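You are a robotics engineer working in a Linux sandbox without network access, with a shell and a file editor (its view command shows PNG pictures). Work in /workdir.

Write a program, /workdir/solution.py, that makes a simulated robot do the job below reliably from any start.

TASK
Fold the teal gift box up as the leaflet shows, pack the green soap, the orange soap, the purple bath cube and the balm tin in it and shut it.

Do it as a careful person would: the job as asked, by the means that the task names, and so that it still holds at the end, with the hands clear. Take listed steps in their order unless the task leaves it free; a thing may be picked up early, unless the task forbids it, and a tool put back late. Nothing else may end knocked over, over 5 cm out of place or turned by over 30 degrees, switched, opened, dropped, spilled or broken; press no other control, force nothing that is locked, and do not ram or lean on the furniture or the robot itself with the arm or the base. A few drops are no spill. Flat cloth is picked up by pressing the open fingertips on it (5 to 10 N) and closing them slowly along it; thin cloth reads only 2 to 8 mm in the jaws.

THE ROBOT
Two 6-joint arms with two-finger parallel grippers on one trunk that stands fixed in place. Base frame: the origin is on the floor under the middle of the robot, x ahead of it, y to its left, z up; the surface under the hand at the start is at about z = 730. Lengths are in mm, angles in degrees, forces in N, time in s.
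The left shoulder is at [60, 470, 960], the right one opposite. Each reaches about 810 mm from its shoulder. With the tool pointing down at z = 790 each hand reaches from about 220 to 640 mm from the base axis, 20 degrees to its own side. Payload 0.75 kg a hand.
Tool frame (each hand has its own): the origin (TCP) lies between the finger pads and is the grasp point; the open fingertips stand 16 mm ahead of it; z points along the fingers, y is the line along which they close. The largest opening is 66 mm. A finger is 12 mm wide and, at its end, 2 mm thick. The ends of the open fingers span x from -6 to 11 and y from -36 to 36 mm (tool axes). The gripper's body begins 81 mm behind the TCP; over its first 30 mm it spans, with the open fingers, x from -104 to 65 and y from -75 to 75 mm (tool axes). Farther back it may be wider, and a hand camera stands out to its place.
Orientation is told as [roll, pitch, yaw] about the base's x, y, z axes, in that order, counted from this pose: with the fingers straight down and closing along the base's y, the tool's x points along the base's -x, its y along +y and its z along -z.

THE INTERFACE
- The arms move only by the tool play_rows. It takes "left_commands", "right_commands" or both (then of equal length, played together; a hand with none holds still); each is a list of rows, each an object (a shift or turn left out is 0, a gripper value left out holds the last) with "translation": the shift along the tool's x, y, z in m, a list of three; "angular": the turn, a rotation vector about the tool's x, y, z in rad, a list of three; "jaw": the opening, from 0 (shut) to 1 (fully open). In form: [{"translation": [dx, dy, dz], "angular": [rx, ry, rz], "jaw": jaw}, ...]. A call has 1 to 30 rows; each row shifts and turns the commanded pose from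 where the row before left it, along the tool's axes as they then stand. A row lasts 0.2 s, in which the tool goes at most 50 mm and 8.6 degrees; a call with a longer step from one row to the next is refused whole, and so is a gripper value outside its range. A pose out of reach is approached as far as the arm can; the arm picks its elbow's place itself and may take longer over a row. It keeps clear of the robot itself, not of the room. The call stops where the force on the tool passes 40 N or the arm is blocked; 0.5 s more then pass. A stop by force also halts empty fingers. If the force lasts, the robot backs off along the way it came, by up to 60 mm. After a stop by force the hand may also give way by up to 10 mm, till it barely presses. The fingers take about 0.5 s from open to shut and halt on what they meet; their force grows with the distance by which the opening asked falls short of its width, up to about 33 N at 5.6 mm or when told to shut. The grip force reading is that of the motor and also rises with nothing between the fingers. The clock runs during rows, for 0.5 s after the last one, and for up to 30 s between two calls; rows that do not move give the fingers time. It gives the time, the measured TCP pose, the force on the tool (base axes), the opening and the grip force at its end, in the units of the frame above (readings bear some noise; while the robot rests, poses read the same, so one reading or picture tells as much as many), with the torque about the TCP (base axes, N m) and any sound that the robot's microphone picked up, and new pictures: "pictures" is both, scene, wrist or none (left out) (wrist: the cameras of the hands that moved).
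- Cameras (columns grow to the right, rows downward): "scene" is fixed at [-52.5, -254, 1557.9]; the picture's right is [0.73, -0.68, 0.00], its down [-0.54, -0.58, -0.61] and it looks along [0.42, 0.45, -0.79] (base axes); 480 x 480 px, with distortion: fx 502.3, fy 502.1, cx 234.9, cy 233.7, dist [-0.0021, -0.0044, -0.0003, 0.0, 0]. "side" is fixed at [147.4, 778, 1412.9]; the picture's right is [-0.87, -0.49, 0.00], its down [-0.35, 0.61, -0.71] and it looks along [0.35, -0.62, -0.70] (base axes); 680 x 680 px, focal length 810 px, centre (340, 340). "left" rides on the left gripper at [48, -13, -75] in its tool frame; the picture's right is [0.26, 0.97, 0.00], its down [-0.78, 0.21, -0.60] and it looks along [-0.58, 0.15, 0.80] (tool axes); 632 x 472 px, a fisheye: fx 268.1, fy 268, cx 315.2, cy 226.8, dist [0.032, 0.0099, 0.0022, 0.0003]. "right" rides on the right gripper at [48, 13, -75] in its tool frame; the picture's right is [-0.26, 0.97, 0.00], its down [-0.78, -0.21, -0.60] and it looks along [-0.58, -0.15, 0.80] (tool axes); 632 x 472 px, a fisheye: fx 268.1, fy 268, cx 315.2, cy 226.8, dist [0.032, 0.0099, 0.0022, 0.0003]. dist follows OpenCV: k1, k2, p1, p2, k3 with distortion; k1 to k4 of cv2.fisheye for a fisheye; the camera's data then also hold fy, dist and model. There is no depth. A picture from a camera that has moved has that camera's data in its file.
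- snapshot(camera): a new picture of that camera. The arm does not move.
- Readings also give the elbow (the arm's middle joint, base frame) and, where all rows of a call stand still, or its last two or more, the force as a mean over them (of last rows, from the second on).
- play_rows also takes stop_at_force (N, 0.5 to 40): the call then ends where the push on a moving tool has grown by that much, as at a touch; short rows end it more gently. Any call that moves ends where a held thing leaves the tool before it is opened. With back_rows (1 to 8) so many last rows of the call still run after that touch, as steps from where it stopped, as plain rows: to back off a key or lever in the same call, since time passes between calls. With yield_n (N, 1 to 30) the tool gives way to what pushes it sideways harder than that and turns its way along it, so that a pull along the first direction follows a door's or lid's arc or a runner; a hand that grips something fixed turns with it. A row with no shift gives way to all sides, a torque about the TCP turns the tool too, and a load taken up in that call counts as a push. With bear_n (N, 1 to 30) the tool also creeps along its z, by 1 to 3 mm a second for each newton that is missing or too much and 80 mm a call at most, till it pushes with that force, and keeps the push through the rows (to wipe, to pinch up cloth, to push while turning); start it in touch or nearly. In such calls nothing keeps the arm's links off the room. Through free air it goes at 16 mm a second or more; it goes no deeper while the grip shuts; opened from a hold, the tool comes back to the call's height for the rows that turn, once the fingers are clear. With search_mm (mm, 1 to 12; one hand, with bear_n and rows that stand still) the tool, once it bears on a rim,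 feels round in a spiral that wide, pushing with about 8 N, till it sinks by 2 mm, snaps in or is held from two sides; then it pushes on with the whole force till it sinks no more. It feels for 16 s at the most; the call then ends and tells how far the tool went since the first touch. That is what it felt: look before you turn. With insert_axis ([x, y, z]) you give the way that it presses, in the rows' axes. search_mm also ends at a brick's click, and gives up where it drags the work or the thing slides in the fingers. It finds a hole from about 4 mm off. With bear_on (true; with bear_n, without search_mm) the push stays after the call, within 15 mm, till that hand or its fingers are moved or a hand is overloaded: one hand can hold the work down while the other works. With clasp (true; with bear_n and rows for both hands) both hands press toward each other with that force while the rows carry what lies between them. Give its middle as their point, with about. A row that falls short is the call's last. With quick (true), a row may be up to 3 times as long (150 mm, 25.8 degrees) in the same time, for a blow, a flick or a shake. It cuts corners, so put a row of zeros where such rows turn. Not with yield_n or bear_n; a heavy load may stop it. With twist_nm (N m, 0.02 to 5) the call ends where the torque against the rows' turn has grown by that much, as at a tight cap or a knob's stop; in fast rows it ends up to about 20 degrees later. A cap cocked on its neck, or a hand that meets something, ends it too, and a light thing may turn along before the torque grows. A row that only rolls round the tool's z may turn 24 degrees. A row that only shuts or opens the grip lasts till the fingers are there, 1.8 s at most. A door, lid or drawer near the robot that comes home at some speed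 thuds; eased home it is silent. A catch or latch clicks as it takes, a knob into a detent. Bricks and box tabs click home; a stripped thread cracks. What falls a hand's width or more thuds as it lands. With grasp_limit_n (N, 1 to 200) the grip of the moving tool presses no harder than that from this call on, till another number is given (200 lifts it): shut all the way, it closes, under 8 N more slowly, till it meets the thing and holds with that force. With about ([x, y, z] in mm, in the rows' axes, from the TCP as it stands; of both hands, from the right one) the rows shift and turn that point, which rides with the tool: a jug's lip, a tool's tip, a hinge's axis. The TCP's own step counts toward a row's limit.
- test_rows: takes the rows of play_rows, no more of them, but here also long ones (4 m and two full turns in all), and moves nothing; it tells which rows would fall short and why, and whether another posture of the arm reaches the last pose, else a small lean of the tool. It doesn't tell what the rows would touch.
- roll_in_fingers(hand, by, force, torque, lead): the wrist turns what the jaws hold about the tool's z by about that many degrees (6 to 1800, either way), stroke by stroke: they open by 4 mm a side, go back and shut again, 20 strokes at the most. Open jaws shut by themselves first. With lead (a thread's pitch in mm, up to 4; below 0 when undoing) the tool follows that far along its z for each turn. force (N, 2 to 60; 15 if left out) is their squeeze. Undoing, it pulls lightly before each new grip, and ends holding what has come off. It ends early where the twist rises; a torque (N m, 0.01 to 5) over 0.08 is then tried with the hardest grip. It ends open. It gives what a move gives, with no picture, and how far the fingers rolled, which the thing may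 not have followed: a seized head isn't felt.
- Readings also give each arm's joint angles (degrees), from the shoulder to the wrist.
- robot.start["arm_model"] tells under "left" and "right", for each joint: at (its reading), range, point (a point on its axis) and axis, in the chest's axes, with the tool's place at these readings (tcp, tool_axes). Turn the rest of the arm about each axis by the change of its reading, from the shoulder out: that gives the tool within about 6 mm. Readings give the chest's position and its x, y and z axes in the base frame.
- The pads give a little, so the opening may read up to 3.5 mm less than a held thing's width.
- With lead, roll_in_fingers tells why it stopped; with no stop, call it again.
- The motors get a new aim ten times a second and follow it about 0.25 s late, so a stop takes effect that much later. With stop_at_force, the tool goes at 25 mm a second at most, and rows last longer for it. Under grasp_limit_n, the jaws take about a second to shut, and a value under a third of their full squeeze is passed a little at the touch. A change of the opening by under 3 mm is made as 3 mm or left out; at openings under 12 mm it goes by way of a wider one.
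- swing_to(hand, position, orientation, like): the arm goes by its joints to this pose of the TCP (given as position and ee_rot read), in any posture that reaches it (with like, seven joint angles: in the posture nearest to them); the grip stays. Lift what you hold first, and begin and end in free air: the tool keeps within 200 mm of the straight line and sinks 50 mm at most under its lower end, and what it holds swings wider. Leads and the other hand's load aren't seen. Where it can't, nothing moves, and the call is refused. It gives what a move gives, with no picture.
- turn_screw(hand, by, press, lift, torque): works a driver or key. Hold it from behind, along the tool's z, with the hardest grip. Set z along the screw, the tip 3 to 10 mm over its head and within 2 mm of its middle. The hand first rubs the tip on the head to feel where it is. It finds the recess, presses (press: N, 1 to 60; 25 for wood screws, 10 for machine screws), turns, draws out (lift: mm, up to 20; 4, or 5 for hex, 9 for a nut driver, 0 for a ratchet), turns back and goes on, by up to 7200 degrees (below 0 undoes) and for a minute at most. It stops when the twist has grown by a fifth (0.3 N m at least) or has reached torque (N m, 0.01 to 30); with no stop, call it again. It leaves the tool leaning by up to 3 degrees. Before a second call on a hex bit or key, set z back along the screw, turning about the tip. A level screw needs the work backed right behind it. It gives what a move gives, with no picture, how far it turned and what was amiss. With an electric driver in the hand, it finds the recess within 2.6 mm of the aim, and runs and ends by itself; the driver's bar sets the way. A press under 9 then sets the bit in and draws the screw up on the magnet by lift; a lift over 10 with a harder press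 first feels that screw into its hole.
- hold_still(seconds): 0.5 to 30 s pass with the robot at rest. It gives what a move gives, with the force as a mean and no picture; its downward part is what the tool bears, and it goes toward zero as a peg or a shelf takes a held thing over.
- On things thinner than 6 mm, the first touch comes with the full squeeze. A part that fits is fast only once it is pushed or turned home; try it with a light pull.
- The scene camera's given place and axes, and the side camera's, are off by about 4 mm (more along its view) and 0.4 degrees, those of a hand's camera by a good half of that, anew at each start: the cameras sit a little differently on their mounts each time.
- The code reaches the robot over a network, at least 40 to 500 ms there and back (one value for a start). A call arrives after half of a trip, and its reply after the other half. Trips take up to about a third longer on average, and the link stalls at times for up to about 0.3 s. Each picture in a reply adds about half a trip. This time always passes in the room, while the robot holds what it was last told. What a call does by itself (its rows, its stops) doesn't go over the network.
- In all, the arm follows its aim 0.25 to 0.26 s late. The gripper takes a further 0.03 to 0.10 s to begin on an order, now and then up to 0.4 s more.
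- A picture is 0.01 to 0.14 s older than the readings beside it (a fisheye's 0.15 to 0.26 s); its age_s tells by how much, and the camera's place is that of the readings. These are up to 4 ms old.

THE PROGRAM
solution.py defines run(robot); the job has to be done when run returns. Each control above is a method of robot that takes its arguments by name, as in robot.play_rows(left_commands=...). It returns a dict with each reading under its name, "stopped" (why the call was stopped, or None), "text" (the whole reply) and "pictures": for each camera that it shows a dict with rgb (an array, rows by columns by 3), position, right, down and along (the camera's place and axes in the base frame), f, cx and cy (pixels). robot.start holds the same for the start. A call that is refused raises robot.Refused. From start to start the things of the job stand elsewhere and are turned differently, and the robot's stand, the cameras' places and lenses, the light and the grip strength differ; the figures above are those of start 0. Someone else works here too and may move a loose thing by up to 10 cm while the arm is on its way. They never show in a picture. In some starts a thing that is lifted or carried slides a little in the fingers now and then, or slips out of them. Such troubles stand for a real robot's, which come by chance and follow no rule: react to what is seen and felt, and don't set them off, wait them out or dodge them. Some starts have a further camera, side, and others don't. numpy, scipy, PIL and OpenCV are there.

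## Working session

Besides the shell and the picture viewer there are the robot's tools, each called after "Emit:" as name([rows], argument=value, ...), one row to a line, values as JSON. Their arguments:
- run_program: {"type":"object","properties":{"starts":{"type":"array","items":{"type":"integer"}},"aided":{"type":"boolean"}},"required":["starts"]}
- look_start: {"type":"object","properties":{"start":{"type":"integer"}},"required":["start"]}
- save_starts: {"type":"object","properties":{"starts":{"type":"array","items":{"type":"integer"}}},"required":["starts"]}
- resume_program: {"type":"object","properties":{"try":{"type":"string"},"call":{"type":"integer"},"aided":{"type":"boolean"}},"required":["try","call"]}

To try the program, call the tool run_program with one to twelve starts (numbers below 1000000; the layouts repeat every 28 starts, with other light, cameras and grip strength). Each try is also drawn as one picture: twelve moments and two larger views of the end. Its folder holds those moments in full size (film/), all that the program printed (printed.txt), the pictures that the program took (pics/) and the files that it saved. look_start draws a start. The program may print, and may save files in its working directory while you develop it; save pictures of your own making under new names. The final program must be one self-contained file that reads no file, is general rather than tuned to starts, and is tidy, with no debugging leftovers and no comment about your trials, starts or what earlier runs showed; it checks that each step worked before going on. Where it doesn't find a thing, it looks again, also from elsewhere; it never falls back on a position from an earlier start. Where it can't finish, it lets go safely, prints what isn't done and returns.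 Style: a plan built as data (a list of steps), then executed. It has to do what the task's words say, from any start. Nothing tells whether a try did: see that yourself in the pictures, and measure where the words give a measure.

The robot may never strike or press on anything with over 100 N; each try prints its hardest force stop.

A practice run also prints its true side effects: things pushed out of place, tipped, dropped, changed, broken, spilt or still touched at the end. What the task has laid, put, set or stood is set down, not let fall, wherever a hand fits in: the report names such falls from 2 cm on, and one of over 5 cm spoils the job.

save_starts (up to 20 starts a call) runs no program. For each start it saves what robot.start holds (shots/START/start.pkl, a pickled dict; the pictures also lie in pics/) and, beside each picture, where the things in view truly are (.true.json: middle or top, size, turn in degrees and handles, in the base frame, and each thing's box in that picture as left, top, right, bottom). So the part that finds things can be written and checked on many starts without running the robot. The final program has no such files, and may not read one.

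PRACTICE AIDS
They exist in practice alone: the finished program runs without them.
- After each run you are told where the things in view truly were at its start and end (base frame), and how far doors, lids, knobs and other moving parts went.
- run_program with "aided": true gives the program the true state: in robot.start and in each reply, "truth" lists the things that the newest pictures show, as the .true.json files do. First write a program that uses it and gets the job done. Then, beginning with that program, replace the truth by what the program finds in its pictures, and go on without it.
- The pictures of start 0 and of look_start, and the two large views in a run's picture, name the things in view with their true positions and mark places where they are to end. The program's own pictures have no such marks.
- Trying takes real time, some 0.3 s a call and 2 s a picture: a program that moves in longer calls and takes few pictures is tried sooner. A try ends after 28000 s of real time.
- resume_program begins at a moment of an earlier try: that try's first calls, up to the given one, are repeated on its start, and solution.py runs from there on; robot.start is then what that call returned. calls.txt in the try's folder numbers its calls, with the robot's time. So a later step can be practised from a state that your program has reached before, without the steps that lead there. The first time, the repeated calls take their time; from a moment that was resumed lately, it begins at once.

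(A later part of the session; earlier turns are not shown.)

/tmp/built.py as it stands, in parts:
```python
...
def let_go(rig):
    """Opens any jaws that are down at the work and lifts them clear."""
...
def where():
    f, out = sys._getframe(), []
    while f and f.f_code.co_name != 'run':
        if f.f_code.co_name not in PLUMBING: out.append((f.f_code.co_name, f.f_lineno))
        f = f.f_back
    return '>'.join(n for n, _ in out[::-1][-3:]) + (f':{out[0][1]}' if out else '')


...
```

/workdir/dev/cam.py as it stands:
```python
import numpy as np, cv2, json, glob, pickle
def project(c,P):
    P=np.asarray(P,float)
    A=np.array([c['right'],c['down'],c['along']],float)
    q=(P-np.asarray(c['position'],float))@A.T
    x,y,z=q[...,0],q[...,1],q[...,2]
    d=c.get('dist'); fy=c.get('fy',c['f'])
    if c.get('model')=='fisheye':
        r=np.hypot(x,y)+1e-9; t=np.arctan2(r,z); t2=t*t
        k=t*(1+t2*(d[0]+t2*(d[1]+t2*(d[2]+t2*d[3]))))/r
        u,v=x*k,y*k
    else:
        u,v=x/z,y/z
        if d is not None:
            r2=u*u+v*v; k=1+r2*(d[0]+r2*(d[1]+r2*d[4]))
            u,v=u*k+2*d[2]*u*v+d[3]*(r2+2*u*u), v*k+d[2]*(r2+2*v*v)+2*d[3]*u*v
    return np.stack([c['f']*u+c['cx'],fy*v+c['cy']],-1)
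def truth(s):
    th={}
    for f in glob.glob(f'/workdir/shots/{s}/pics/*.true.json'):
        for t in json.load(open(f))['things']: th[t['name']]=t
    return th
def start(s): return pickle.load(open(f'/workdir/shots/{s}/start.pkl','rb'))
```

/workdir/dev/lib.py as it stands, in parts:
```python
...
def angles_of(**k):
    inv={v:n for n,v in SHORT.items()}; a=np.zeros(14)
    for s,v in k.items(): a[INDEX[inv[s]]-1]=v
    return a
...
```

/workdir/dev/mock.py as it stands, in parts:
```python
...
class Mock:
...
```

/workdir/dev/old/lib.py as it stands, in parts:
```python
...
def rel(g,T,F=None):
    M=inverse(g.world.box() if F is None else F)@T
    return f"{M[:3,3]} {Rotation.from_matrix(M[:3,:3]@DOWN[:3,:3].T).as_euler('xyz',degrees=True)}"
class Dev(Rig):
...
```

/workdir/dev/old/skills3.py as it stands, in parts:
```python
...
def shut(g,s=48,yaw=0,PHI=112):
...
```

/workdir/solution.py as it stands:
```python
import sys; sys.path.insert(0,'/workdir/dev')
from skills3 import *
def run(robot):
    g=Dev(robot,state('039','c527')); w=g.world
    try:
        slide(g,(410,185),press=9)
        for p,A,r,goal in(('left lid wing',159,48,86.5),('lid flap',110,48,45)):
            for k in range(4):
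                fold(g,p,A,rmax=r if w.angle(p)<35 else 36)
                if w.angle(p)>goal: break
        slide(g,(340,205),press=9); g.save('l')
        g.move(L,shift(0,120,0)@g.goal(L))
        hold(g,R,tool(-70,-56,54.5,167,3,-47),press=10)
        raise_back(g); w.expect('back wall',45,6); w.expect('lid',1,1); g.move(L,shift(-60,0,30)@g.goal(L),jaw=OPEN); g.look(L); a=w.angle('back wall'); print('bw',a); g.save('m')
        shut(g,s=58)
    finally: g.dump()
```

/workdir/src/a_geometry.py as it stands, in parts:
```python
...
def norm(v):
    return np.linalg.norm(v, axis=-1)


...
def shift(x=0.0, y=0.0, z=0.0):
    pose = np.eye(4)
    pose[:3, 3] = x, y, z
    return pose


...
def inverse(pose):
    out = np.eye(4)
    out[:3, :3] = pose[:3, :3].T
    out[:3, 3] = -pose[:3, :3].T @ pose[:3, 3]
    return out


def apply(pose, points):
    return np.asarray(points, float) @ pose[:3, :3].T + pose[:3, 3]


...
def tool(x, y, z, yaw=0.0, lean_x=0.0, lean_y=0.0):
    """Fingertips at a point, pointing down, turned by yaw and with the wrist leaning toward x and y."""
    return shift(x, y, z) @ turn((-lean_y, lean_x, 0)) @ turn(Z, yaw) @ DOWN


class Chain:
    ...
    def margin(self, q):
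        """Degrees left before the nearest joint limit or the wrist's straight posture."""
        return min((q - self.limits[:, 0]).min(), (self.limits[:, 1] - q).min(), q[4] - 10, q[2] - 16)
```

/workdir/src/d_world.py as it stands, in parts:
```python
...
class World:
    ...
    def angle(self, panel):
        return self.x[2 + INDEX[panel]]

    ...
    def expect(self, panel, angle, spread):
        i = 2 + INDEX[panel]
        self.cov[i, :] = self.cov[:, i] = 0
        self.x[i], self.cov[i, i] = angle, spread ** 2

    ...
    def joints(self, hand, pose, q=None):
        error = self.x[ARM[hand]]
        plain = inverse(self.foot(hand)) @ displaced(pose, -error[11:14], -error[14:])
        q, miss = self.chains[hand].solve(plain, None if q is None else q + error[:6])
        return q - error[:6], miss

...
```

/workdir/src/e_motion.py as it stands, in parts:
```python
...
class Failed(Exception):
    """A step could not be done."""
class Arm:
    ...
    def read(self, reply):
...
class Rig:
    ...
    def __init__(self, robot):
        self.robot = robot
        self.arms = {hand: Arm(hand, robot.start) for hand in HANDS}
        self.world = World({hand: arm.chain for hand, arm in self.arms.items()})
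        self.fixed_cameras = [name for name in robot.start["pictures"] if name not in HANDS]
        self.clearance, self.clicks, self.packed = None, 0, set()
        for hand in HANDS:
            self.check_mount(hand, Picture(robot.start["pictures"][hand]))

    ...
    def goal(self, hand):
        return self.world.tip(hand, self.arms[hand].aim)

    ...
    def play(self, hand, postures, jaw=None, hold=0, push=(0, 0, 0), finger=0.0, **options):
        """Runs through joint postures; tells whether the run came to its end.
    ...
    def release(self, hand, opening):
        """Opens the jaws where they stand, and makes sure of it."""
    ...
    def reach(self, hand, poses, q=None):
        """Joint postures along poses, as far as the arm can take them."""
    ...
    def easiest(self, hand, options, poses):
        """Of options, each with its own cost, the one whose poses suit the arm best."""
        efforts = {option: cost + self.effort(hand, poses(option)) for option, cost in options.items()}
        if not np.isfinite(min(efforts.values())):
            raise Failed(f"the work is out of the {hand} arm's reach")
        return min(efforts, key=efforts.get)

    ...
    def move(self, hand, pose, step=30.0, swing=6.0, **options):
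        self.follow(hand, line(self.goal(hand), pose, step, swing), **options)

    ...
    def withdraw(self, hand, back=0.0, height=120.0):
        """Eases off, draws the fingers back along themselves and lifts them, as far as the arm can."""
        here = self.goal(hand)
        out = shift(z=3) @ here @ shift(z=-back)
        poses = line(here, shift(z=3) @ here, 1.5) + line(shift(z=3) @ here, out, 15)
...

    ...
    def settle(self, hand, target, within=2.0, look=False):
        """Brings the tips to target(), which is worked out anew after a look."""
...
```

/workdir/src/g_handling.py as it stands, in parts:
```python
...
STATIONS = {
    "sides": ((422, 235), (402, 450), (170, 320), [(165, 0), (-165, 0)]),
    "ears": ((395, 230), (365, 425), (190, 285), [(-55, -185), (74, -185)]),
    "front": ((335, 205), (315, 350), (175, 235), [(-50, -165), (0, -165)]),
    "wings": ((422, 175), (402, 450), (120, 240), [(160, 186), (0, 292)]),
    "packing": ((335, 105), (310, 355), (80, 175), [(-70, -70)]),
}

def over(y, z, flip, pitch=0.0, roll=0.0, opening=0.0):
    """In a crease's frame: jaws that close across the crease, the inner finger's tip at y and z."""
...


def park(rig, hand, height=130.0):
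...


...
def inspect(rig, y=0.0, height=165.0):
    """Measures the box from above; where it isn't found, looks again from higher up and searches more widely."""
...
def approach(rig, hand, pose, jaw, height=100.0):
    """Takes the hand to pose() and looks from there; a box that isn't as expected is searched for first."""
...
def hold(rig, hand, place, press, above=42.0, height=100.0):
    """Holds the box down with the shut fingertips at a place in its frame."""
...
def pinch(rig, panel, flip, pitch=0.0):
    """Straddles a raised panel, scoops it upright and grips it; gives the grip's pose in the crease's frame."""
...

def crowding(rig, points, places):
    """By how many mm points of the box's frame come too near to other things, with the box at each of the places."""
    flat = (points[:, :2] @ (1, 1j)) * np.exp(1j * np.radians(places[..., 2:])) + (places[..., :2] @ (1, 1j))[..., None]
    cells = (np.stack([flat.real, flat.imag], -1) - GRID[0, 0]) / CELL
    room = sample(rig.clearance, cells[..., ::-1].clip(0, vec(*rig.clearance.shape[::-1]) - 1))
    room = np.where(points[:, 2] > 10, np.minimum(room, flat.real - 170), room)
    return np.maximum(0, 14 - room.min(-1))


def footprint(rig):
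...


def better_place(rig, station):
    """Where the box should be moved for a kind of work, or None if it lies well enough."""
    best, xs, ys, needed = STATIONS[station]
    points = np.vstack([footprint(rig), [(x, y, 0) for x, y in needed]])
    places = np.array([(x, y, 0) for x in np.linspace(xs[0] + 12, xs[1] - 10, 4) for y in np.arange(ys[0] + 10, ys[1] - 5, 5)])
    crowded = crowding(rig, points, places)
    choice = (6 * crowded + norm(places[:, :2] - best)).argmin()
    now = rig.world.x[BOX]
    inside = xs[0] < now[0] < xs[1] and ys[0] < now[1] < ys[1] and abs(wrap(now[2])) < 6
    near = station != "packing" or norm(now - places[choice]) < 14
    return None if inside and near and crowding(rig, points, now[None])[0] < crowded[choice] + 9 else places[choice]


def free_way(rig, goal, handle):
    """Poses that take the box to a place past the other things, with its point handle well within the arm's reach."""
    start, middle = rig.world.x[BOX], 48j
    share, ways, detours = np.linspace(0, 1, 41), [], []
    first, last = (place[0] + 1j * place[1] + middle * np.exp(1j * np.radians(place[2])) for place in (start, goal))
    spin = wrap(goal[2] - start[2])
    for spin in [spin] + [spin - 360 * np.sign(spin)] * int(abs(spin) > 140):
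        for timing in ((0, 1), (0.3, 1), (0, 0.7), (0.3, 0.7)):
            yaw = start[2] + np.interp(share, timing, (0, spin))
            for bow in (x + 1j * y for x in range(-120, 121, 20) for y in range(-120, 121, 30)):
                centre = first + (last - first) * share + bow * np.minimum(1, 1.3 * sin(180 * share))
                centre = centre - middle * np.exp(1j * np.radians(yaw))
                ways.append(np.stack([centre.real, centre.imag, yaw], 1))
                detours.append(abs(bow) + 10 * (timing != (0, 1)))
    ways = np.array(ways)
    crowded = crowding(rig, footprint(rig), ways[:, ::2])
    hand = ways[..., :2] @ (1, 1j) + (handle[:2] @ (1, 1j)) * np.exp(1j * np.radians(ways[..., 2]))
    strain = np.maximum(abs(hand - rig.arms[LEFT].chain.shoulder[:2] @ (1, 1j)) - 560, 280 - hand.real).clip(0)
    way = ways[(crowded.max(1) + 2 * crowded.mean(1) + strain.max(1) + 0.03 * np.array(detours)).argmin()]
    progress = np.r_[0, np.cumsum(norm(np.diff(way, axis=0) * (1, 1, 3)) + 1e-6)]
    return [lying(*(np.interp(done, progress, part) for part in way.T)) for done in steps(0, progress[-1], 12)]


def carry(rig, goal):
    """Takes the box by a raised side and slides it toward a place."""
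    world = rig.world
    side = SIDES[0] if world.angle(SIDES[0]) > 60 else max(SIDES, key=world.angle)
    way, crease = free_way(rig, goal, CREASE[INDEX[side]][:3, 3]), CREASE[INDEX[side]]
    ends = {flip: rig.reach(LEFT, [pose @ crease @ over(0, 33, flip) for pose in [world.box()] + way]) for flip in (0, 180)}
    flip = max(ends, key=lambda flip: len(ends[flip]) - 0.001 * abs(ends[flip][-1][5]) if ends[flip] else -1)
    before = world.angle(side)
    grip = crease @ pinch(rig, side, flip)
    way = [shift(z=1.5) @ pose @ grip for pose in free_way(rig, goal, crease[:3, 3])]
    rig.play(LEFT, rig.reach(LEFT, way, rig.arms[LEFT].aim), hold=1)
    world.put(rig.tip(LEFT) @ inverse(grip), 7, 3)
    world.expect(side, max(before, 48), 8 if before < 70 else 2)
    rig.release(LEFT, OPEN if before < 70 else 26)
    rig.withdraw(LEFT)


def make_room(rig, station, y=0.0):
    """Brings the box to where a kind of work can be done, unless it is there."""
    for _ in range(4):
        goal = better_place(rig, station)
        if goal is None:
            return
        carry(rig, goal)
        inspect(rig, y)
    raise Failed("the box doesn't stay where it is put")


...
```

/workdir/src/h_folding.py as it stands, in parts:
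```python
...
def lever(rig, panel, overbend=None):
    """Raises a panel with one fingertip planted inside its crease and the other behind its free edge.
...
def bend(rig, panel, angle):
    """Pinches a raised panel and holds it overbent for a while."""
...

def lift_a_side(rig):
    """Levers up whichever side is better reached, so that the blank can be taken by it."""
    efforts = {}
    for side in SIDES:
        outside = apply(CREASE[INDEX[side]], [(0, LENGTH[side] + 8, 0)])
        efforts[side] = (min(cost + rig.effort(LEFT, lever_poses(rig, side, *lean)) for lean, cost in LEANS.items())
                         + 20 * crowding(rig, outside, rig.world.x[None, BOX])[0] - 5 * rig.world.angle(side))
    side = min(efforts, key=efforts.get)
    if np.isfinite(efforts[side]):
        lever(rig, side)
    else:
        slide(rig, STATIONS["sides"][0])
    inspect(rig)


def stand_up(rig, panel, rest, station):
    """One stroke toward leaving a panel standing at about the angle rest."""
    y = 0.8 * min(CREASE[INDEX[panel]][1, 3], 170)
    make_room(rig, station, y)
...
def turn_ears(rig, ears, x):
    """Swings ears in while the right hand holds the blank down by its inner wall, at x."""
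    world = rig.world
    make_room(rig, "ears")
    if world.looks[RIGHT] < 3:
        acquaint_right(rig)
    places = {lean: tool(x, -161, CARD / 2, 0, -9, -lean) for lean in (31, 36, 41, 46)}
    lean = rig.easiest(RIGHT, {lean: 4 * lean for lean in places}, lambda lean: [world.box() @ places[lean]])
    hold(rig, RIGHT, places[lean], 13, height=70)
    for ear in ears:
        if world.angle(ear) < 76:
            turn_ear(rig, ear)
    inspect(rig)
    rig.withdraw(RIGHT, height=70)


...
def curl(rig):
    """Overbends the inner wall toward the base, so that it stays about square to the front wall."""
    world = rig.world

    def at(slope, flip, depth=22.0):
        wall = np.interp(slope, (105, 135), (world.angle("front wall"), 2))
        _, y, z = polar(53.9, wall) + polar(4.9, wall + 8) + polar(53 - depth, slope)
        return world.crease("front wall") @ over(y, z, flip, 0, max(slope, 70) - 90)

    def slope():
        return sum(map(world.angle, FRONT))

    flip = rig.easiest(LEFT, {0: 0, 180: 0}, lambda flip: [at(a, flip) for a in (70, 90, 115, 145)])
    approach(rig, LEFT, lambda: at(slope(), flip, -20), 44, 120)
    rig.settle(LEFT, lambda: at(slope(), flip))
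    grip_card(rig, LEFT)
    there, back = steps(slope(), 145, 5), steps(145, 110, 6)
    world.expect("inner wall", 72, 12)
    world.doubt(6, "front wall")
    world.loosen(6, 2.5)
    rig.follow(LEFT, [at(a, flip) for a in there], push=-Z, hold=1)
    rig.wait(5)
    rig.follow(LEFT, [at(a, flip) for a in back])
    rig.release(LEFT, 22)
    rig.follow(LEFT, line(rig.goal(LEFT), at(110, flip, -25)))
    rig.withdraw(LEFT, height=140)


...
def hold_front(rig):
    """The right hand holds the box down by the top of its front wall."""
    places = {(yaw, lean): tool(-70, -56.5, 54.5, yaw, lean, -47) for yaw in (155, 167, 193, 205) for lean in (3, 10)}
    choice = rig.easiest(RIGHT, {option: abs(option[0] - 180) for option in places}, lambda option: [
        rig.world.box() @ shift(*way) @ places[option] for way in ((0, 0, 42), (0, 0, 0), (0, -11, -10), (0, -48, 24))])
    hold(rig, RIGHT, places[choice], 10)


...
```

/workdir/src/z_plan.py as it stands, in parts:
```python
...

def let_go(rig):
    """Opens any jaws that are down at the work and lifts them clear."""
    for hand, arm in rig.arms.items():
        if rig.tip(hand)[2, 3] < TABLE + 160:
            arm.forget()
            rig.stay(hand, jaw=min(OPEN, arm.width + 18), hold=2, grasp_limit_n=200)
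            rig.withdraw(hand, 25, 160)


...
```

```bash
cd /workdir; for s in 2 5 23 26 25 0; do grep '##' /tmp/mock/$s/trace.txt | sed -n '2,3p;$p' | cut -c1-150; done; cat > /tmp/a.py <<'E'
import sys; sys.path.insert(0,'/workdir/dev')
sys.argv=['x']; __name__='m'; exec(open('/workdir/dev/mock.py').read())
m=Mock(19); g=Rig(m)
for bx in((335,105,0),(340,205,0)):
  g.world.x[:3]=bx
  for yaw in(180,167,155,120,90,0,-90):
   for lean,roll in((3,47),(10,47),(10,40),(20,35)):
    out=[]
    for way in ((0, 0, 42), (0, 0, 0), (0, -11, -10), (0, -48, 24)):
        P=g.world.box()@shift(*way)@tool(-70,-56.5,54.5,yaw,lean,-roll); q,miss=g.world.joints(RIGHT,P); b=apply(P,BULK); out.append(f"miss{miss:.0f} m{g.arms[RIGHT].chain.margin(q):.0f} x{b[b[:,2]<842,0].min() if (b[:,2]<842).any() else 999:.0f}")
    if lean==10 or yaw==167: print(bx,yaw,lean,roll,*out,q.round(),sep=' | ')
E
python3 /tmp/a.py
```

```text
10 t22 ## lift a side |  @372 196 18
23 t42 ## stand up the right side | ls=20 @372 196 18
86 t156 ## end ls=20 @372 196 18
10 t21 ## lift a side |  @380 212 168
17 t34 ## lift a side |  @380 212 168
93 t176 ## end rs=20 @380 212 168
10 t22 ## lift a side |  @368 108 -27
23 t43 ## stand up the right side | ls=20 @368 108 -27
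86 t175 ## end ls=20 @368 108 -27
10 t22 ## lift a side |  @380 108 -24
19 t37 ## lift a side |  @380 108 -24
95 t189 ## end ls=20 @380 108 -24
10 t21 ## lift a side |  @448 368 -9
23 t41 ## stand up the right side | ls=20 @448 368 -9
132 t256 ## end rs=85 ls=85 rfe=86 rbe=86 lbe=86 @423 280 0
10 t21 ## lift a side |  @328 256 -117
23 t40 ## stand up the right side | ls=20 @328 256 -117
374 t713 ## end rs=89 ls=89 rfe=89 lfe=89 rbe=86 lbe=86 fw=90 wt=90 iw=90 flap=55 rlw=91 llw=91 @337 105 0
(335, 105, 0) | 180 | 10 | 47 | miss0 m2 x239 | miss0 m12 x239 | miss0 m17 x212 | miss0 m16 x239 | [ 53.  31. 111.  86.  34. 159.]
(335, 105, 0) | 180 | 10 | 40 | miss0 m8 x999 | miss0 m-1 x240 | miss0 m-4 x240 | miss0 m-4 x240 | [ 55.  30. 107.  68.  33. 179.]
(335, 105, 0) | 167 | 3 | 47 | miss0 m-5 x226 | miss0 m8 x216 | miss0 m15 x216 | miss0 m13 x216 | [ 56.  29. 114.  96.  27. 162.]
(335, 105, 0) | 167 | 10 | 47 | miss0 m2 x243 | miss0 m-2 x223 | miss0 m3 x223 | miss0 m3 x223 | [ 53.  31. 111.  86.  34. 172.]
(335, 105, 0) | 167 | 10 | 40 | miss0 m22 x999 | miss0 m13 x224 | miss0 m8 x224 | miss0 m7 x234 | [  55.   30.  107.   68.   33. -168.]
(335, 105, 0) | 167 | 20 | 35 | miss0 m31 x999 | miss0 m26 x238 | miss0 m22 x238 | miss0 m21 x277 | [  52.   34.   97.   56.   46. -154.]
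(335, 105, 0) | 155 | 10 | 47 | miss0 m14 x248 | miss0 m4 x211 | miss0 m-1 x211 | miss0 m-0 x211 | [  53.   31.  110.   86.   34. -175.]
(335, 105, 0) | 155 | 10 | 40 | miss0 m24 x999 | miss0 m21 x212 | miss0 m20 x212 | miss0 m19 x240 | [  55.   30.  106.   67.   33. -156.]
(335, 105, 0) | 120 | 10 | 47 | miss0 m23 x275 | miss0 m22 x205 | miss0 m22 x200 | miss0 m24 x218 | [  53.   31.  110.   85.   34. -140.]
(335, 105, 0) | 120 | 10 | 40 | miss0 m24 x999 | miss0 m22 x215 | miss0 m21 x205 | miss0 m23 x271 | [  55.   30.  106.   67.   33. -120.]
(335, 105, 0) | 90 | 10 | 47 | miss0 m23 x245 | miss0 m22 x201 | miss0 m22 x201 | miss0 m24 x245 | [  53.   31.  110.   85.   34. -109.]
(335, 105, 0) | 90 | 10 | 40 | miss0 m25 x999 | miss0 m22 x246 | miss0 m21 x202 | miss0 m23 x246 | [ 54.  30. 105.  66.  33. -90.]
(335, 105, 0) | 0 | 10 | 47 | miss0 m23 x246 | miss0 m22 x214 | miss0 m23 x214 | miss0 m25 x246 | [ 52.  31. 110.  85.  35. -20.]
(335, 105, 0) | 0 | 10 | 40 | miss0 m25 x311 | miss0 m22 x214 | miss0 m22 x214 | miss0 m23 x248 | [ 54.  31. 106.  67.  33.  -1.]
(335, 105, 0) | -90 | 10 | 47 | miss0 m23 x249 | miss0 m22 x201 | miss0 m23 x201 | miss0 m25 x249 | [ 53.  31. 111.  87.  35.  68.]
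(335, 105, 0) | -90 | 10 | 40 | miss0 m24 x251 | miss0 m22 x213 | miss0 m21 x202 | miss0 m23 x251 | [ 54.  30. 107.  68.  33.  88.]
(340, 205, 0) | 180 | 10 | 47 | miss0 m15 x244 | miss0 m8 x244 | miss0 m2 x217 | miss0 m-2 x244 | [  60.   42.   87.   71.   32. -177.]
(340, 205, 0) | 180 | 10 | 40 | miss0 m22 x999 | miss0 m17 x245 | miss0 m18 x245 | miss0 m17 x245 | [  61.   43.   82.   52.   35. -158.]
(340, 205, 0) | 167 | 3 | 47 | miss0 m15 x231 | miss0 m13 x221 | miss0 m12 x221 | miss0 m7 x221 | [  62.   40.   91.   74.   23. -168.]
(340, 205, 0) | 167 | 10 | 47 | miss0 m23 x248 | miss0 m18 x228 | miss0 m16 x228 | miss0 m11 x228 | [  60.   42.   87.   71.   32. -164.]
(340, 205, 0) | 167 | 10 | 40 | miss0 m21 x999 | miss0 m17 x229 | miss0 m18 x229 | miss0 m25 x239 | [  61.   43.   81.   52.   35. -144.]
(340, 205, 0) | 167 | 20 | 35 | miss0 m14 x999 | miss0 m10 x243 | miss0 m12 x243 | miss0 m22 x282 | [  58.   48.   70.   47.   51. -136.]
(340, 205, 0) | 155 | 10 | 47 | miss0 m23 x253 | miss0 m18 x216 | miss0 m19 x216 | miss0 m22 x216 | [  60.   42.   87.   71.   32. -152.]
(340, 205, 0) | 155 | 10 | 40 | miss0 m21 x999 | miss0 m17 x217 | miss0 m18 x217 | miss0 m25 x245 | [  61.   43.   81.   52.   35. -132.]
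(340, 205, 0) | 120 | 10 | 47 | miss0 m23 x280 | miss0 m18 x210 | miss0 m19 x205 | miss0 m22 x223 | [  60.   42.   86.   70.   32. -116.]
(340, 205, 0) | 120 | 10 | 40 | miss0 m21 x999 | miss0 m17 x220 | miss0 m18 x210 | miss0 m25 x276 | [ 61.  43.  81.  51.  35. -97.]
(340, 205, 0) | 90 | 10 | 47 | miss0 m23 x250 | miss0 m18 x206 | miss0 m18 x206 | miss0 m22 x250 | [ 60.  42.  86.  70.  32. -86.]
(340, 205, 0) | 90 | 10 | 40 | miss0 m21 x999 | miss0 m16 x251 | miss0 m17 x207 | miss0 m26 x251 | [ 61.  43.  80.  51.  36. -67.]
(340, 205, 0) | 0 | 10 | 47 | miss0 m22 x251 | miss0 m18 x219 | miss0 m18 x219 | miss0 m23 x251 | [59. 43. 86. 70. 33.  3.]
(340, 205, 0) | 0 | 10 | 40 | miss0 m21 x316 | miss0 m16 x219 | miss0 m17 x219 | miss0 m26 x253 | [60. 43. 80. 52. 36. 22.]
(340, 205, 0) | -90 | 10 | 47 | miss0 m23 x254 | miss0 m18 x206 | miss0 m18 x206 | miss0 m22 x254 | [59. 42. 87. 72. 32. 92.]
(340, 205, 0) | -90 | 10 | 40 | miss0 m21 x256 | miss0 m17 x218 | miss0 m18 x207 | miss0 m25 x256 | [ 60.  43.  82.  53.  35. 111.]
```

```bash
cd /workdir; python3 - <<'E'
def sub(f,a,b,n=1):
    s=open(f).read(); assert s.count(a)>=1,(f,a); open(f,'w').write(s.replace(a,b) if n==0 else s.replace(a,b,n))
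sub('src/h_folding.py','''    places = {(yaw, lean): tool(-70, -56.5, 54.5, yaw, lean, -47) for yaw in (155, 167, 193, 205) for lean in (3, 10)}
    choice = rig.easiest(RIGHT, {option: abs(option[0] - 180) for option in places}, lambda option: [
        rig.world.box() @ shift(*way) @ places[option] for way in ((0, 0, 42), (0, 0, 0), (0, -11, -10), (0, -48, 24))])
    hold(rig, RIGHT, places[choice], 10)
''','''    hold(rig, RIGHT, tool(-70, -56.5, 54.5, 0, 3, -45), 10)
''')
E
cat > dev/zones.py <<'E'
import sys; sys.path.insert(0,'/workdir/dev')
which=sys.argv[1:]; sys.argv=['x']; __name__='m'; exec(open('/workdir/dev/mock.py').read())
os.makedirs('/tmp/mock/z',exist_ok=True); os.chdir('/tmp/mock/z')
def make_room(*a): pass
S=dict(rs=85,ls=85); E=dict(S,rfe=86,lfe=86,rbe=86,lbe=86); F=dict(E,fw=90,wt=90,iw=90); W=dict(F,rlw=90,llw=90,flap=55)
def both(*p):
    return [(lambda g,p=p_,a=a:(g.world.expect(p,a,.5),lever(g,p) if a==0 else bend(g,p,147) if a<50 else lever(g,p,161))) for p_ in p for a in((0,25,84) if 'wing' in p_ else (0,25))]
jobs={'sides':({},both(*SIDES),range(380,481,20),range(140,351,30)),
 'ears':(S,[lambda g:turn_ears(g,("right back ear", "right front ear", "left back ear"),-55),lambda g:turn_ears(g,("left front ear",),74)],range(340,441,20),range(170,321,25)),
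 'inner':(E,[lambda g:lever(g,'inner wall')],range(300,461,40),range(170,321,50)),
 'front':(dict(E,iw=22),[start_front,curl,roll_over,press_tabs],range(295,376,20),range(160,286,25)),
 'wings':(F,both('right lid wing','left lid wing','lid flap'),range(380,481,20),range(90,271,30)),
 'packing':(W,[raise_back,shut_lid],range(295,376,20),range(60,211,30))}
for name in which:
    ang,strokes,xs,ys=jobs[name]; print(name,list(ys))
    for x in xs:
        row=[]
        for y in ys:
            txt=''
            for yaw in(-5,5):
                m=Mock(19); g=Dev(m); g.clearance=np.full(GRID.shape[:2],300,np.float32); g.world.looks[RIGHT]=5; g.world.x[:3]=x,y,yaw; g.world.x[ANGLES]=angles_of(**ang); res='.'
                for h in HANDS: park(g,h)
                for i,s in enumerate(strokes):
                    try: s(g)
                    except Failed as e: res=str(i)+('r' if 'right' in str(e) else 'l'); break
                txt+=res
            row.append(txt.ljust(5))
        print(x,*row,flush=True)
E
export OMP_NUM_THREADS=1; (python3 dev/zones.py sides ears inner packing > /tmp/a.txt 2>&1 &  python3 dev/zones.py front wings > /tmp/b.txt 2>&1; wait); cat /tmp/a.txt /tmp/b.txt
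```

```text
sides [140, 170, 200, 230, 260, 290, 320, 350]
380 2l2l  2l2l  2l2l  2l2l  2l2l  2l2l  2l2l  2l2l 
400 ..    ..    ..    ..    ..    ..    ..    ..   
420 ..    ..    ..    ..    ..    ..    ..    ..   
440 0l0l  ..    ..    ..    ..    ..    ..    ..   
460 0l.   0l.   0l.   ..    ..    ..    ..    ..   
480 0l0l  0l3l  0l0l  0l.   ..    ..    ..    ..   
ears [170, 195, 220, 245, 270, 295, 320]
340 0r.   0r.   ..    ..    ..    .1r   .1r  
360 ..    ..    ..    ..    .1r   .1r   .1r  
380 ..    ..    ..    ..    .1r   .1r   1r1r 
400 0l.   ..    ..    .1r   .1r   1r1r  1r1r 
420 0l0l  0l.   .1r   .1r   .1r   1r1r  1r1r 
440 0l0l  0l0l  0l0l  .1r   1r1r  1r1r  1r0r 
inner [170, 220, 270, 320]
300 ..    ..    ..    ..   
340 ..    ..    ..    ..   
380 ..    ..    ..    ..   
420 ..    ..    ..    ..   
460 0l.   ..    ..    ..   
packing [60, 90, 120, 150, 180, 210]
295 0r0r  0r0r  0r0r  0r0r  0r0r  0r0r 
315 0r0l  0r.   0r.   0r.   0r.   0r.  
335 0l0l  ..    ..    ..    ..    ..   
355 0l0l  0l0l  ..    ..    ..    ..   
375 0l0l  0l0l  ..    ..    ..    ..   
front [160, 185, 210, 235, 260, 285]
295 2r1l  2r2r  2r2r  2r2r  2r2r  2r2r 
315 2r1l  2r3r  2r.   2r.   2r2r  2r0r 
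335 1l1l  .1l   ..    2r2r  2r2r  2r0r 
355 1l1l  .1l   ..    2r2r  2r2r  0r0r 
375 1l1l  1l1l  2r1l  2r2r  2r0r  0r0r 
wings [90, 120, 150, 180, 210, 240, 270]
380 .3l   .3l   .3l   .3l   .3l   .3l   .3l  
400 ..    ..    ..    ..    ..    ..    ..   
420 ..    ..    ..    ..    ..    ..    ..   
440 ..    ..    ..    ..    ..    ..    ..   
460 ..    ..    ..    ..    ..    ..    ..   
480 4l.   4l.   ..    ..    ..    ..    ..   
```

```bash
cd /workdir; cat > /tmp/a.py <<'E'
import sys; sys.path.insert(0,'/workdir/dev')
sys.argv=['x']; __name__='m'; exec(open('/workdir/dev/mock.py').read())
os.chdir('/tmp/mock/z')
def make_room(*a): pass
S=dict(rs=85,ls=85); E=dict(S,rfe=86,lfe=86,rbe=86,lbe=86); F=dict(E,fw=90,wt=90,iw=90); W=dict(F,rlw=90,llw=90,flap=55)
def postures(self,hand,poses,q=None):
    found=self.reach(hand,poses,q)
    if len(found)<len(poses):
        P=poses[len(found)]; qq,miss=self.world.joints(hand,P,found[-1] if found else q); b=apply(P,BULK)
        raise Failed(f'{where()} {hand} {len(found)}/{len(poses)} {rel(self,P)} q{qq.round()} miss{miss:.0f} x{b[b[:,2]<842,0].min() if (b[:,2]<842).any() else 999:.0f}')
    return found
Rig.postures=postures
def easiest(self,hand,options,poses,old=Rig.easiest):
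    try: return old(self,hand,options,poses)
    except Failed as e:
        t=[]
        for o in options:
            try: self.postures(hand,poses(o))
            except Failed as e: t.append(f'\n      {o} {e}')
        raise Failed(''.join(t[:4]))
Rig.easiest=easiest
def test(ang,strokes,*places):
  for p in places:
    m=Mock(19); g=Dev(m); g.clearance=np.full(GRID.shape[:2],300,np.float32); g.world.looks[RIGHT]=5; g.world.x[:3]=p; g.world.x[ANGLES]=angles_of(**ang)
    for h in HANDS: park(g,h)
    try:
        for s in strokes: s(g)
        print(p,'ok')
    except Failed as e: print(p,e)
E
cp /tmp/a.py dev/why.py; cat > /tmp/a.py <<'E'
exec(open('/workdir/dev/why.py').read())
test(dict(E,iw=22),[start_front,curl,roll_over,press_tabs],(335,185,5),(335,160,0),(375,210,5),(335,235,0),(355,235,0),(335,260,0),(375,210,-5),(315,210,-5),(315,260,0),(335,285,5))
test(W,[raise_back,shut_lid],(315,120,-5),(335,60,0),(355,90,0))
test(S,[lambda g:turn_ears(g,("right back ear", "right front ear", "left back ear"),-55),lambda g:turn_ears(g,("left front ear",),74)],(420,195,-5),(400,270,5),(340,195,-5))
E
python3 /tmp/a.py; python3 - <<'E'
import sys; sys.path.insert(0,'/workdir/dev')
from cam import *
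for s in range(28):
    t=truth(s); b=t['bamboo soap board']; c=np.array(b['centre'][:2])@(1,1j); k=c+85*np.exp(1j*np.radians(b['yaw']))*np.array([1+1j,1-1j,-1+1j,-1-1j]); k=k[np.argsort(-k.imag)][:2]
    print(s,[(round(p.real),round(p.imag)) for p in k],end='; ')
E
```

```text
(335, 185, 5) approach>travel>postures:10 left 0/1 [   0 -169   69][20  0  0] q[ 60.  76.   8.  -9. 113.  63.] miss1 x999
(335, 160, 0) approach>travel>postures:10 left 0/1 [   0 -169   69][20  0  0] q[ 63.  77.   7.  -9. 114.  61.] miss23 x999
(375, 210, 5) approach>travel>postures:10 left 0/1 [   0 -169   69][20  0  0] q[ 56.  76.   9. -10. 112.  58.] miss1 x999
(335, 235, 0) test>roll_over>postures:10 right 2/5 [-26 -54  29][ 25 -15  -3] q[71. 70. 31. -9. 51. 75.] miss0 x219
(355, 235, 0) test>roll_over>postures:10 right 4/5 [-26 -53  31][ 30 -10  -3] q[67. 69. 33.  2. 47. 66.] miss0 x248
(335, 260, 0) test>roll_over>postures:10 right 2/5 [-24 -52  53][44  4  1] q[63. 69. 36. 34. 41. 44.] miss0 x252
(375, 210, -5) test>roll_over>postures:10 right 4/5 [-25 -56  28][ 21 -19  -4] q[ 69.  70.  32. -15.  54.  80.] miss0 x246
(315, 210, -5) test>roll_over>postures:10 right 4/5 [-25 -56  28][ 21 -19  -4] q[ 75.  62.  46. -20.  49.  90.] miss0 x186
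(315, 260, 0) test>roll_over>postures:10 right 1/5 [-25 -53  35][35 -6 -2] q[69. 70. 33.  9. 43. 64.] miss0 x217
(335, 285, 5) test>start_front>postures:10 right 6/8 [ -25 -115   73][29  2  0] q[62. 72. 20. 19. 66. 53.] miss0 x999
(315, 120, -5) hold>settle>postures:10 right 2/4 [-70 -57  71][45  3  1] q[ 65.  35. 102.  87.  17. -10.] miss0 x185
(335, 60, 0) test>raise_back>postures:10 left 16/18 [ 87  43 126][  0 -33  90] q[ 53.  73.   7. -23. 124. 134.] miss2 x999
(355, 90, 0) test>raise_back>postures:10 left 17/18 [ 87  32 124][  0 -37  90] q[ 51.  71.  14. -26. 123. 133.] miss20 x999
(420, 195, -5) approach>travel>postures:10 left 0/1 [ 98 -90  77][ 6  0 90] q[ 38.  69.  19.   3.  97. 123.] miss0 x999
(400, 270, 5) 
      31 turn_ears>easiest>postures:10 right 0/1 [  74 -161    1][31 -9 -2] q[49. 84. 10. 17. 59. 39.] miss31 x411
      36 turn_ears>easiest>postures:10 right 0/1 [  74 -161    1][36 -8 -3] q[48. 84. 10. 23. 55. 35.] miss22 x411
      41 turn_ears>easiest>postures:10 right 0/1 [  74 -161    1][41 -8 -3] q[47. 84. 13. 30. 50. 29.] miss3 x412
      46 turn_ears>easiest>postures:10 right 0/1 [  74 -161    1][46 -8 -3] q[46. 80. 23. 40. 44. 19.] miss0 x413
(340, 195, -5) 
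      31 turn_ears>easiest>postures:10 right 0/1 [ -55 -161    1][31 -9 -2] q[67. 42. 98.  9.  8. 63.] miss0 x187
      36 turn_ears>easiest>postures:10 right 0/1 [ -55 -161    1][36 -8 -3] q[ 66.  42. 102.  97.   3. -25.] miss0 x187
      41 turn_ears>easiest>postures:10 right 0/1 [ -55 -161    1][41 -8 -3] q[ 65.  42. 105. -31. -10. 102.] miss0 x187
      46 turn_ears>easiest>postures:10 right 0/1 [ -55 -161    1][46 -8 -3] q[ 64.  43. 107. -23. -18.  94.] miss0 x187
0 [(339, 13), (219, -107)]; 1 [(297, 24), (460, -23)]; 2 [(291, -11), (451, -69)]; 3 [(367, 1), (535, -23)]; Traceback (most recent call last):
  File "<stdin>", line 4, in <module>
KeyError: 'bamboo soap board'
```

```bash
cd /workdir; python3 - <<'E'
import sys; sys.path.insert(0,'/workdir/dev')
from cam import *
names=set()
for s in range(28):
    t=truth(s); names|={n for n in t if 'gift' not in n}; b=[v for n,v in t.items() if 'board' in n or 'tray' in n or 'mat' in n]
    if not b: print(s,'none',end='; '); continue
    b=b[0]; c=np.array(b['centre'][:2])@(1,1j); k=c+85*np.exp(1j*np.radians(b['yaw']))*np.array([1+1j,1-1j,-1+1j,-1-1j]); k=k[np.argsort(-k.imag)][:2]
    print(s,[(round(p.real),round(p.imag)) for p in k],end='; ')
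print(names)
for s in range(28):
    t=truth(s); print(s,[tuple(int(x) for x in t[n]['centre']) if n in t else None for n in('green soap','orange soap','purple bath cube','balm tin')])
E
```

```text
0 [(339, 13), (219, -107)]; 1 [(297, 24), (460, -23)]; 2 [(291, -11), (451, -69)]; 3 [(367, 1), (535, -23)]; 4 none; 5 [(476, -61), (310, -99)]; 6 none; 7 [(442, -174), (298, -264)]; 8 [(355, -27), (517, -77)]; 9 [(365, -115), (535, -121)]; 10 [(409, -140), (542, -247)]; 11 none; 12 [(464, -148), (296, -174)]; 13 [(449, 42), (284, 1)]; 14 [(474, 11), (309, -30)]; 15 [(400, -10), (270, -120)]; 16 [(408, 43), (563, -26)]; 17 [(446, -27), (295, -104)]; 18 [(340, -10), (493, -85)]; 19 [(435, 43), (288, -42)]; 20 [(293, -44), (443, -124)]; 21 [(458, -57), (295, -104)]; 22 [(255, -31), (414, -92)]; 23 [(409, -132), (241, -158)]; 24 [(380, 10), (549, -7)]; 25 [(380, 85), (531, 8)]; 26 none; 27 [(333, -171), (502, -180)]; {'purple bath cube', 'green soap', 'balm tin', 'bamboo soap board', 'orange soap'}
0 [(340, -167, 747), (339, -47, 747), (279, -106, 747), (399, -108, 747)]
1 [(302, -111, 747), (407, -52, 747), (326, -28, 747), (383, -134, 747)]
2 [(288, -146, 747), (396, -94, 747), (317, -65, 747), (367, -175, 747)]
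3 [(391, -132, 747), (486, -58, 747), (403, -47, 747), (475, -143, 747)]
4 [(445, -151, 747), (545, -216, 747), (529, -134, 747), (461, -233, 747)]
5 [(381, -214, 747), (443, -111, 747), (361, -130, 747), (462, -195, 747)]
6 [(378, -237, 747), (259, -222, 747), (309, -289, 747), (327, -170, 747)]
7 [(402, -349, 747), (428, -232, 747), (357, -276, 747), (473, -305, 747)]
8 [(440, -185, 747), (382, -80, 747), (358, -161, 747), (464, -105, 747)]
9 [(403, -244, 747), (490, -161, 747), (406, -158, 747), (487, -247, 747)]
10 [(415, -200, 747), (430, -320, 747), (482, -254, 747), (363, -266, 747)]
11 [(559, -174, 747), (438, -174, 747), (497, -234, 747), (500, -114, 747)]
12 [(442, -280, 747), (344, -211, 747), (357, -294, 747), (429, -197, 747)]
13 [(417, -9, 747), (357, -113, 747), (438, -92, 747), (336, -29, 747)]
14 [(360, -62, 747), (463, -123, 747), (443, -41, 747), (380, -143, 747)]
15 [(330, -125, 747), (450, -134, 747), (395, -70, 747), (384, -190, 747)]
16 [(395, -92, 747), (507, -47, 747), (430, -13, 747), (472, -126, 747)]
17 [(426, -84, 747), (391, -199, 747), (466, -160, 747), (352, -122, 747)]
18 [(436, -104, 747), (322, -144, 747), (398, -181, 747), (361, -67, 747)]
19 [(463, -88, 747), (346, -58, 747), (388, -131, 747), (421, -15, 747)]
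20 [(346, -216, 747), (309, -102, 747), (270, -176, 747), (385, -142, 747)]
21 [(346, -134, 747), (453, -191, 747), (429, -110, 747), (370, -215, 747)]
22 [(249, -166, 748), (359, -117, 748), (281, -86, 749), (328, -197, 747)]
23 [(387, -264, 747), (288, -195, 747), (302, -278, 747), (373, -181, 747)]
24 [(410, -122, 747), (502, -45, 747), (419, -36, 747), (493, -130, 747)]
25 [(360, -48, 747), (473, -10, 747), (399, 28, 747), (434, -86, 747)]
26 [(463, -233, 747), (399, -131, 747), (379, -213, 747), (483, -152, 747)]
27 [(369, -301, 747), (457, -219, 747), (373, -215, 747), (453, -305, 747)]
```

```bash
cd /workdir; cat > dev/ed.py <<'E'
import glob
def path(k): return glob.glob(f'/workdir/src/{k}_*.py')[0] if len(k)==1 else k
def sub(f,a,b,n=1):
    f=path(f); s=open(f).read(); assert s.count(a)>=1,(f,a); assert n==0 or s.count(a)==1,('ambiguous',f,a); open(f,'w').write(s.replace(a,b))
def redo(f,name,text):
    """replace a top-level function or a method"""
    import re
    f=path(f); s=open(f).read(); m=re.search(rf'^( *)def {name}\(',s,re.M); ind=m[1]
    e=re.search(rf'\n\n+(?={ind}(def|class) |[^ \n])',s[m.end():]); end=m.end()+e.start() if e else len(s)-1
    open(f,'w').write(s[:m.start()]+text.strip('\n')+s[end:])
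E
python3 - <<'E'
import sys; sys.path.insert(0,'dev')
from ed import *
sub('g','''    "sides": ((422, 235), (402, 450), (170, 320), [(165, 0), (-165, 0)]),
    "ears": ((395, 230), (365, 425), (190, 285), [(-55, -185), (74, -185)]),
    "front": ((335, 205), (315, 350), (175, 235), [(-50, -165), (0, -165)]),
    "wings": ((422, 175), (402, 450), (120, 240), [(160, 186), (0, 292)]),
    "packing": ((335, 105), (310, 355), (80, 175), [(-70, -70)]),
''','''    "sides": ((422, 235), (400, 448), (170, 340), [(165, 0), (-165, 0)]),
    "ears": ((352, 210), (335, 402), (185, 280), [(-55, -185), (74, -185)]),
    "front": ((344, 200), (325, 364), (175, 224), [(-50, -165), (0, -165)]),
    "wings": ((425, 175), (400, 465), (110, 260), [(160, 186), (0, 292)]),
    "packing": ((340, 115), (324, 362), (100, 190), [(-70, -70)]),
''')
sub('g','''    near = station != "packing" or norm(now - places[choice]) < 14
''','''    near = norm(now[:2] - places[choice, :2]) < 14 or not (station == "packing" or rig.troubled)
''')
sub('g','''def free_way(''','''def strain(rig, points):
    """By how many mm points on the table, as complex numbers, lie beyond where the left hand works with ease."""
    distance = abs(points - rig.arms[LEFT].chain.shoulder[:2] @ (1, 1j))
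    return np.maximum.reduce([distance - 565, 270 - distance, 262 - points.real]).clip(0)


def free_way(''')
sub('g','''    flat = (points[:, :2] @ (1, 1j)) * np.exp(1j * np.radians(places[..., 2:])) + (places[..., :2] @ (1, 1j))[..., None]
''','''    flat = on_table(points, places)
''')
sub('g','''def crowding(''','''def on_table(points, places):
    """Points of the box's frame as complex numbers, with the box at each of the places."""
    return (points[:, :2] @ (1, 1j)) * np.exp(1j * np.radians(places[..., 2:])) + (places[..., :2] @ (1, 1j))[..., None]


def crowding(''')
sub('g','''    hand = ways[..., :2] @ (1, 1j) + (handle[:2] @ (1, 1j)) * np.exp(1j * np.radians(ways[..., 2]))
    strain = np.maximum(abs(hand - rig.arms[LEFT].chain.shoulder[:2] @ (1, 1j)) - 560, 280 - hand.real).clip(0)
    way = ways[(crowded.max(1) + 2 * crowded.mean(1) + strain.max(1) + 0.03 * np.array(detours)).argmin()]
''','''    strained = strain(rig, on_table(handle[None], ways)).max((1, 2))
    way = ways[(crowded.max(1) + 2 * crowded.mean(1) + strained + 0.03 * np.array(detours)).argmin()]
''')
redo('g','carry','''
def carry(rig, goal):
    """Takes the box by a raised side and slides it toward a place."""
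    world = rig.world
    side = SIDES[0] if world.angle(SIDES[0]) > 60 else max(SIDES, key=world.angle)
    crease, before = CREASE[INDEX[side]], world.angle(side)
    way = [world.box()] + free_way(rig, goal, crease[:3, 3])

    def merit(lean):
        poses = [way[0] @ crease @ over(40 * cos(before), 3, *lean)] + [pose @ crease @ over(0, 33, *lean) for pose in way]
        found = rig.reach(LEFT, poses)
        return len(found) - 0.01 * LEANS[lean] + 0.03 * min([*map(rig.arms[LEFT].chain.margin, found), 20])

    grip = crease @ pinch(rig, side, *max(LEANS, key=merit))
    way = [shift(z=1.5) @ pose @ grip for pose in free_way(rig, goal, crease[:3, 3])]
    rig.play(LEFT, rig.reach(LEFT, way, rig.arms[LEFT].aim), hold=1)
    world.put(rig.tip(LEFT) @ inverse(grip), 7, 3)
    world.expect(side, max(before, 48), 8 if before < 70 else 2)
    rig.release(LEFT, OPEN if before < 70 else 26)
    rig.withdraw(LEFT)
''')
sub('g','''        goal = better_place(rig, station)
        if goal is None:
            return
        carry(rig, goal)
''','''        goal, rig.troubled = better_place(rig, station), False
        if goal is None:
            return
        carry(rig, goal)
''')
redo('g','slide','''
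def slide(rig, move):
    """Drags the flat blank along with the fingertips pressed on it."""
    world, place = rig.world, tool(0, 45, CARD / 2, -rig.world.x[2])
    hold(rig, LEFT, place, 9)
    rig.move(LEFT, shift(*move) @ rig.goal(LEFT), step=12, push=-9 * Z, hold=1)
    world.put(rig.tip(LEFT) @ inverse(place), 9, 3)
    rig.withdraw(LEFT)
''')
redo('h','lift_a_side','''
def lift_a_side(rig):
    """Levers up a side, so that the blank can be taken by it; if none is well placed, slides the blank first."""
    now = rig.world.x[BOX]
    moves = vec(*product(range(-100, 101, 20), range(-100, 101, 20), [0]))
    bother = sum(crowding(rig, footprint(rig), now + share * moves) for share in (0.5, 1)) / 4
    costs = []
    for side in SIDES:
        points = apply(CREASE[INDEX[side]], [(0, LENGTH[side], 0), (0, -10, 0)])
        costs.append(strain(rig, on_table(points, now + moves)).max(1) + 0.5 * crowding(rig, points, now + moves) + bother
                     + 0.05 * norm(moves) + 6 * moves.any(1) - 0.3 * rig.world.angle(side))
    side, choice = np.unravel_index(np.argmin(costs), np.shape(costs))
    if moves[choice].any():
        slide(rig, moves[choice])
    else:
        lever(rig, SIDES[side])
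    inspect(rig)
''')
sub('h','''    places = {lean: tool(x, -161, CARD / 2, 0, -9, -lean) for lean in (31, 36, 41, 46)}
    lean = rig.easiest(RIGHT, {lean: 4 * lean for lean in places}, lambda lean: [world.box() @ places[lean]])
''','''    places = {lean: tool(x, -161, CARD / 2, 0, -9 * (lean > 25), -lean) for lean in range(21, 52, 5)}
    lean = rig.easiest(RIGHT, {lean: 4 * abs(lean - 31) for lean in places},
                       lambda lean: [shift(z=z) @ world.box() @ places[lean] for z in (42, 0)])
''')
sub('h','''    def at(slope, flip, depth=22.0):
''','''    def at(slope, flip, least, depth=22.0):
''')
sub('h','over(y, z, flip, 0, max(slope, 70) - 90)','over(y, z, flip, 0, max(slope, least) - 90)')
sub('h','''    flip = rig.easiest(LEFT, {0: 0, 180: 0}, lambda flip: [at(a, flip) for a in (70, 90, 115, 145)])
    approach(rig, LEFT, lambda: at(slope(), flip, -20), 44, 120)
    rig.settle(LEFT, lambda: at(slope(), flip))
''','''    stance = rig.easiest(LEFT, {(flip, least): 12 * least for flip in (0, 180) for least in (70, 76, 82, 88)}, lambda stance: [
        at(slope(), *stance, -20), *(at(a, *stance) for a in np.linspace(slope(), 145, 5))])
    approach(rig, LEFT, lambda: at(slope(), *stance, -20), 48, 120)
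    rig.settle(LEFT, lambda: at(slope(), *stance))
''')
sub('h','[at(a, flip) for a in there]','[at(a, *stance) for a in there]')
sub('h','[at(a, flip) for a in back]','[at(a, *stance) for a in back]')
sub('h','at(110, flip, -25)','at(110, *stance, -25)')
sub('e','self.clearance, self.clicks, self.packed = None, 0, set()','self.clearance, self.clicks, self.packed, self.troubled = None, 0, set(), False')
sub('z','''            let_go(rig)
            if rig.clearance''','''            rig.troubled = True
            let_go(rig)
            if rig.clearance''')
E
cat > dev/all.sh <<'E'
#!/bin/bash
cd /workdir; export OMP_NUM_THREADS=1; (python3 dev/mock.py $1 $(seq 0 13) > /tmp/a.txt 2>&1 &  sleep 1; python3 dev/mock.py $1 $(seq 14 27) > /tmp/b.txt 2>&1; wait)
cat /tmp/a.txt /tmp/b.txt | sed -E 's/^ +[0-9]+ t[0-9]+ /    /' | grep -E "^[0-9]|FAILED|cpu|Error" | uniq -c | sed -E 's/^ +1 //; s/The box is folded, packed and shut./OK/' | awk '{ if ($1=="t") printf " %s\n",$0; else if ($2=="OK") printf "%s",$0; else print }' | cut -c1-190
grep -h near /tmp/a.txt /tmp/b.txt | sed -E 's/\((-?[0-9]+), .*/\1/' | awk '{k=$2$3$4; if(!(k in m)||$5<m[k])m[k]=$5; c[k]++} END{for(k in m)print k,m[k],c[k]}' | sort
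E
bash dev/all.sh
```

```text
0 OK    t 942 cpu 19 strokes 26 carries 4
1 OK    t 946 cpu 18 strokes 26 carries 5
2 OK    t 908 cpu 18 strokes 26 carries 4
3 roll the front wall over and lock it: a pose is out of the right arm's reach
    t 976 cpu 19 strokes 27 carries 5
    FAILED Failed("a pose is out of the right arm's reach") ['fold_front:1536', 'roll_over:1463', 'follow:782', 'postures:762']
4 OK    t 897 cpu 19 strokes 26 carries 4
5 OK    t 907 cpu 18 strokes 26 carries 4
6 OK    t 922 cpu 17 strokes 26 carries 4
7 OK    t 903 cpu 17 strokes 26 carries 4
8 OK    t 920 cpu 17 strokes 26 carries 4
9 OK    t 906 cpu 17 strokes 26 carries 4
10 OK    t 909 cpu 17 strokes 26 carries 4
11 OK    t 897 cpu 17 strokes 26 carries 4
12 OK    t 904 cpu 18 strokes 26 carries 4
13 OK    t 961 cpu 17 strokes 26 carries 5
14 OK    t 918 cpu 19 strokes 26 carries 4
15 OK    t 900 cpu 18 strokes 26 carries 4
16 pack the balm tin: neither arm can take the balm tin to the box
    t 859 cpu 26 strokes 27 carries 5
      5     FAILED Failed('neither arm can take the balm tin to the box') ['pack:1716', 'plan_transfer:1693']
17 OK    t 911 cpu 18 strokes 26 carries 4
18 OK    t 913 cpu 19 strokes 26 carries 4
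19 pack the orange soap: neither arm can take the orange soap to the box
    t 932 cpu 19 strokes 30 carries 5
      5     FAILED Failed('neither arm can take the orange soap to the box') ['pack:1716', 'plan_transfer:1693']
20 OK    t 916 cpu 17 strokes 26 carries 4
21 OK    t 897 cpu 16 strokes 26 carries 4
22 pack the green soap: neither arm can take the green soap to the box
    t 884 cpu 18 strokes 29 carries 4
      5     FAILED Failed('neither arm can take the green soap to the box') ['pack:1716', 'plan_transfer:1693']
23 OK    t 916 cpu 17 strokes 27 carries 4
24 OK    t 926 cpu 17 strokes 26 carries 5
25 pack the orange soap: neither arm can take the orange soap to the box
    t 969 cpu 21 strokes 29 carries 6
      5     FAILED Failed('neither arm can take the orange soap to the box') ['pack:1716', 'plan_transfer:1693']
26 OK    t 913 cpu 18 strokes 27 carries 4
27 lift a side: the work is out of the left arm's reach
    t 46 cpu 3 strokes 10 carries 0
      8     FAILED Failed("the work is out of the left arm's reach") ['lift_a_side:1291', 'lever:1218', 'easiest:777']
```

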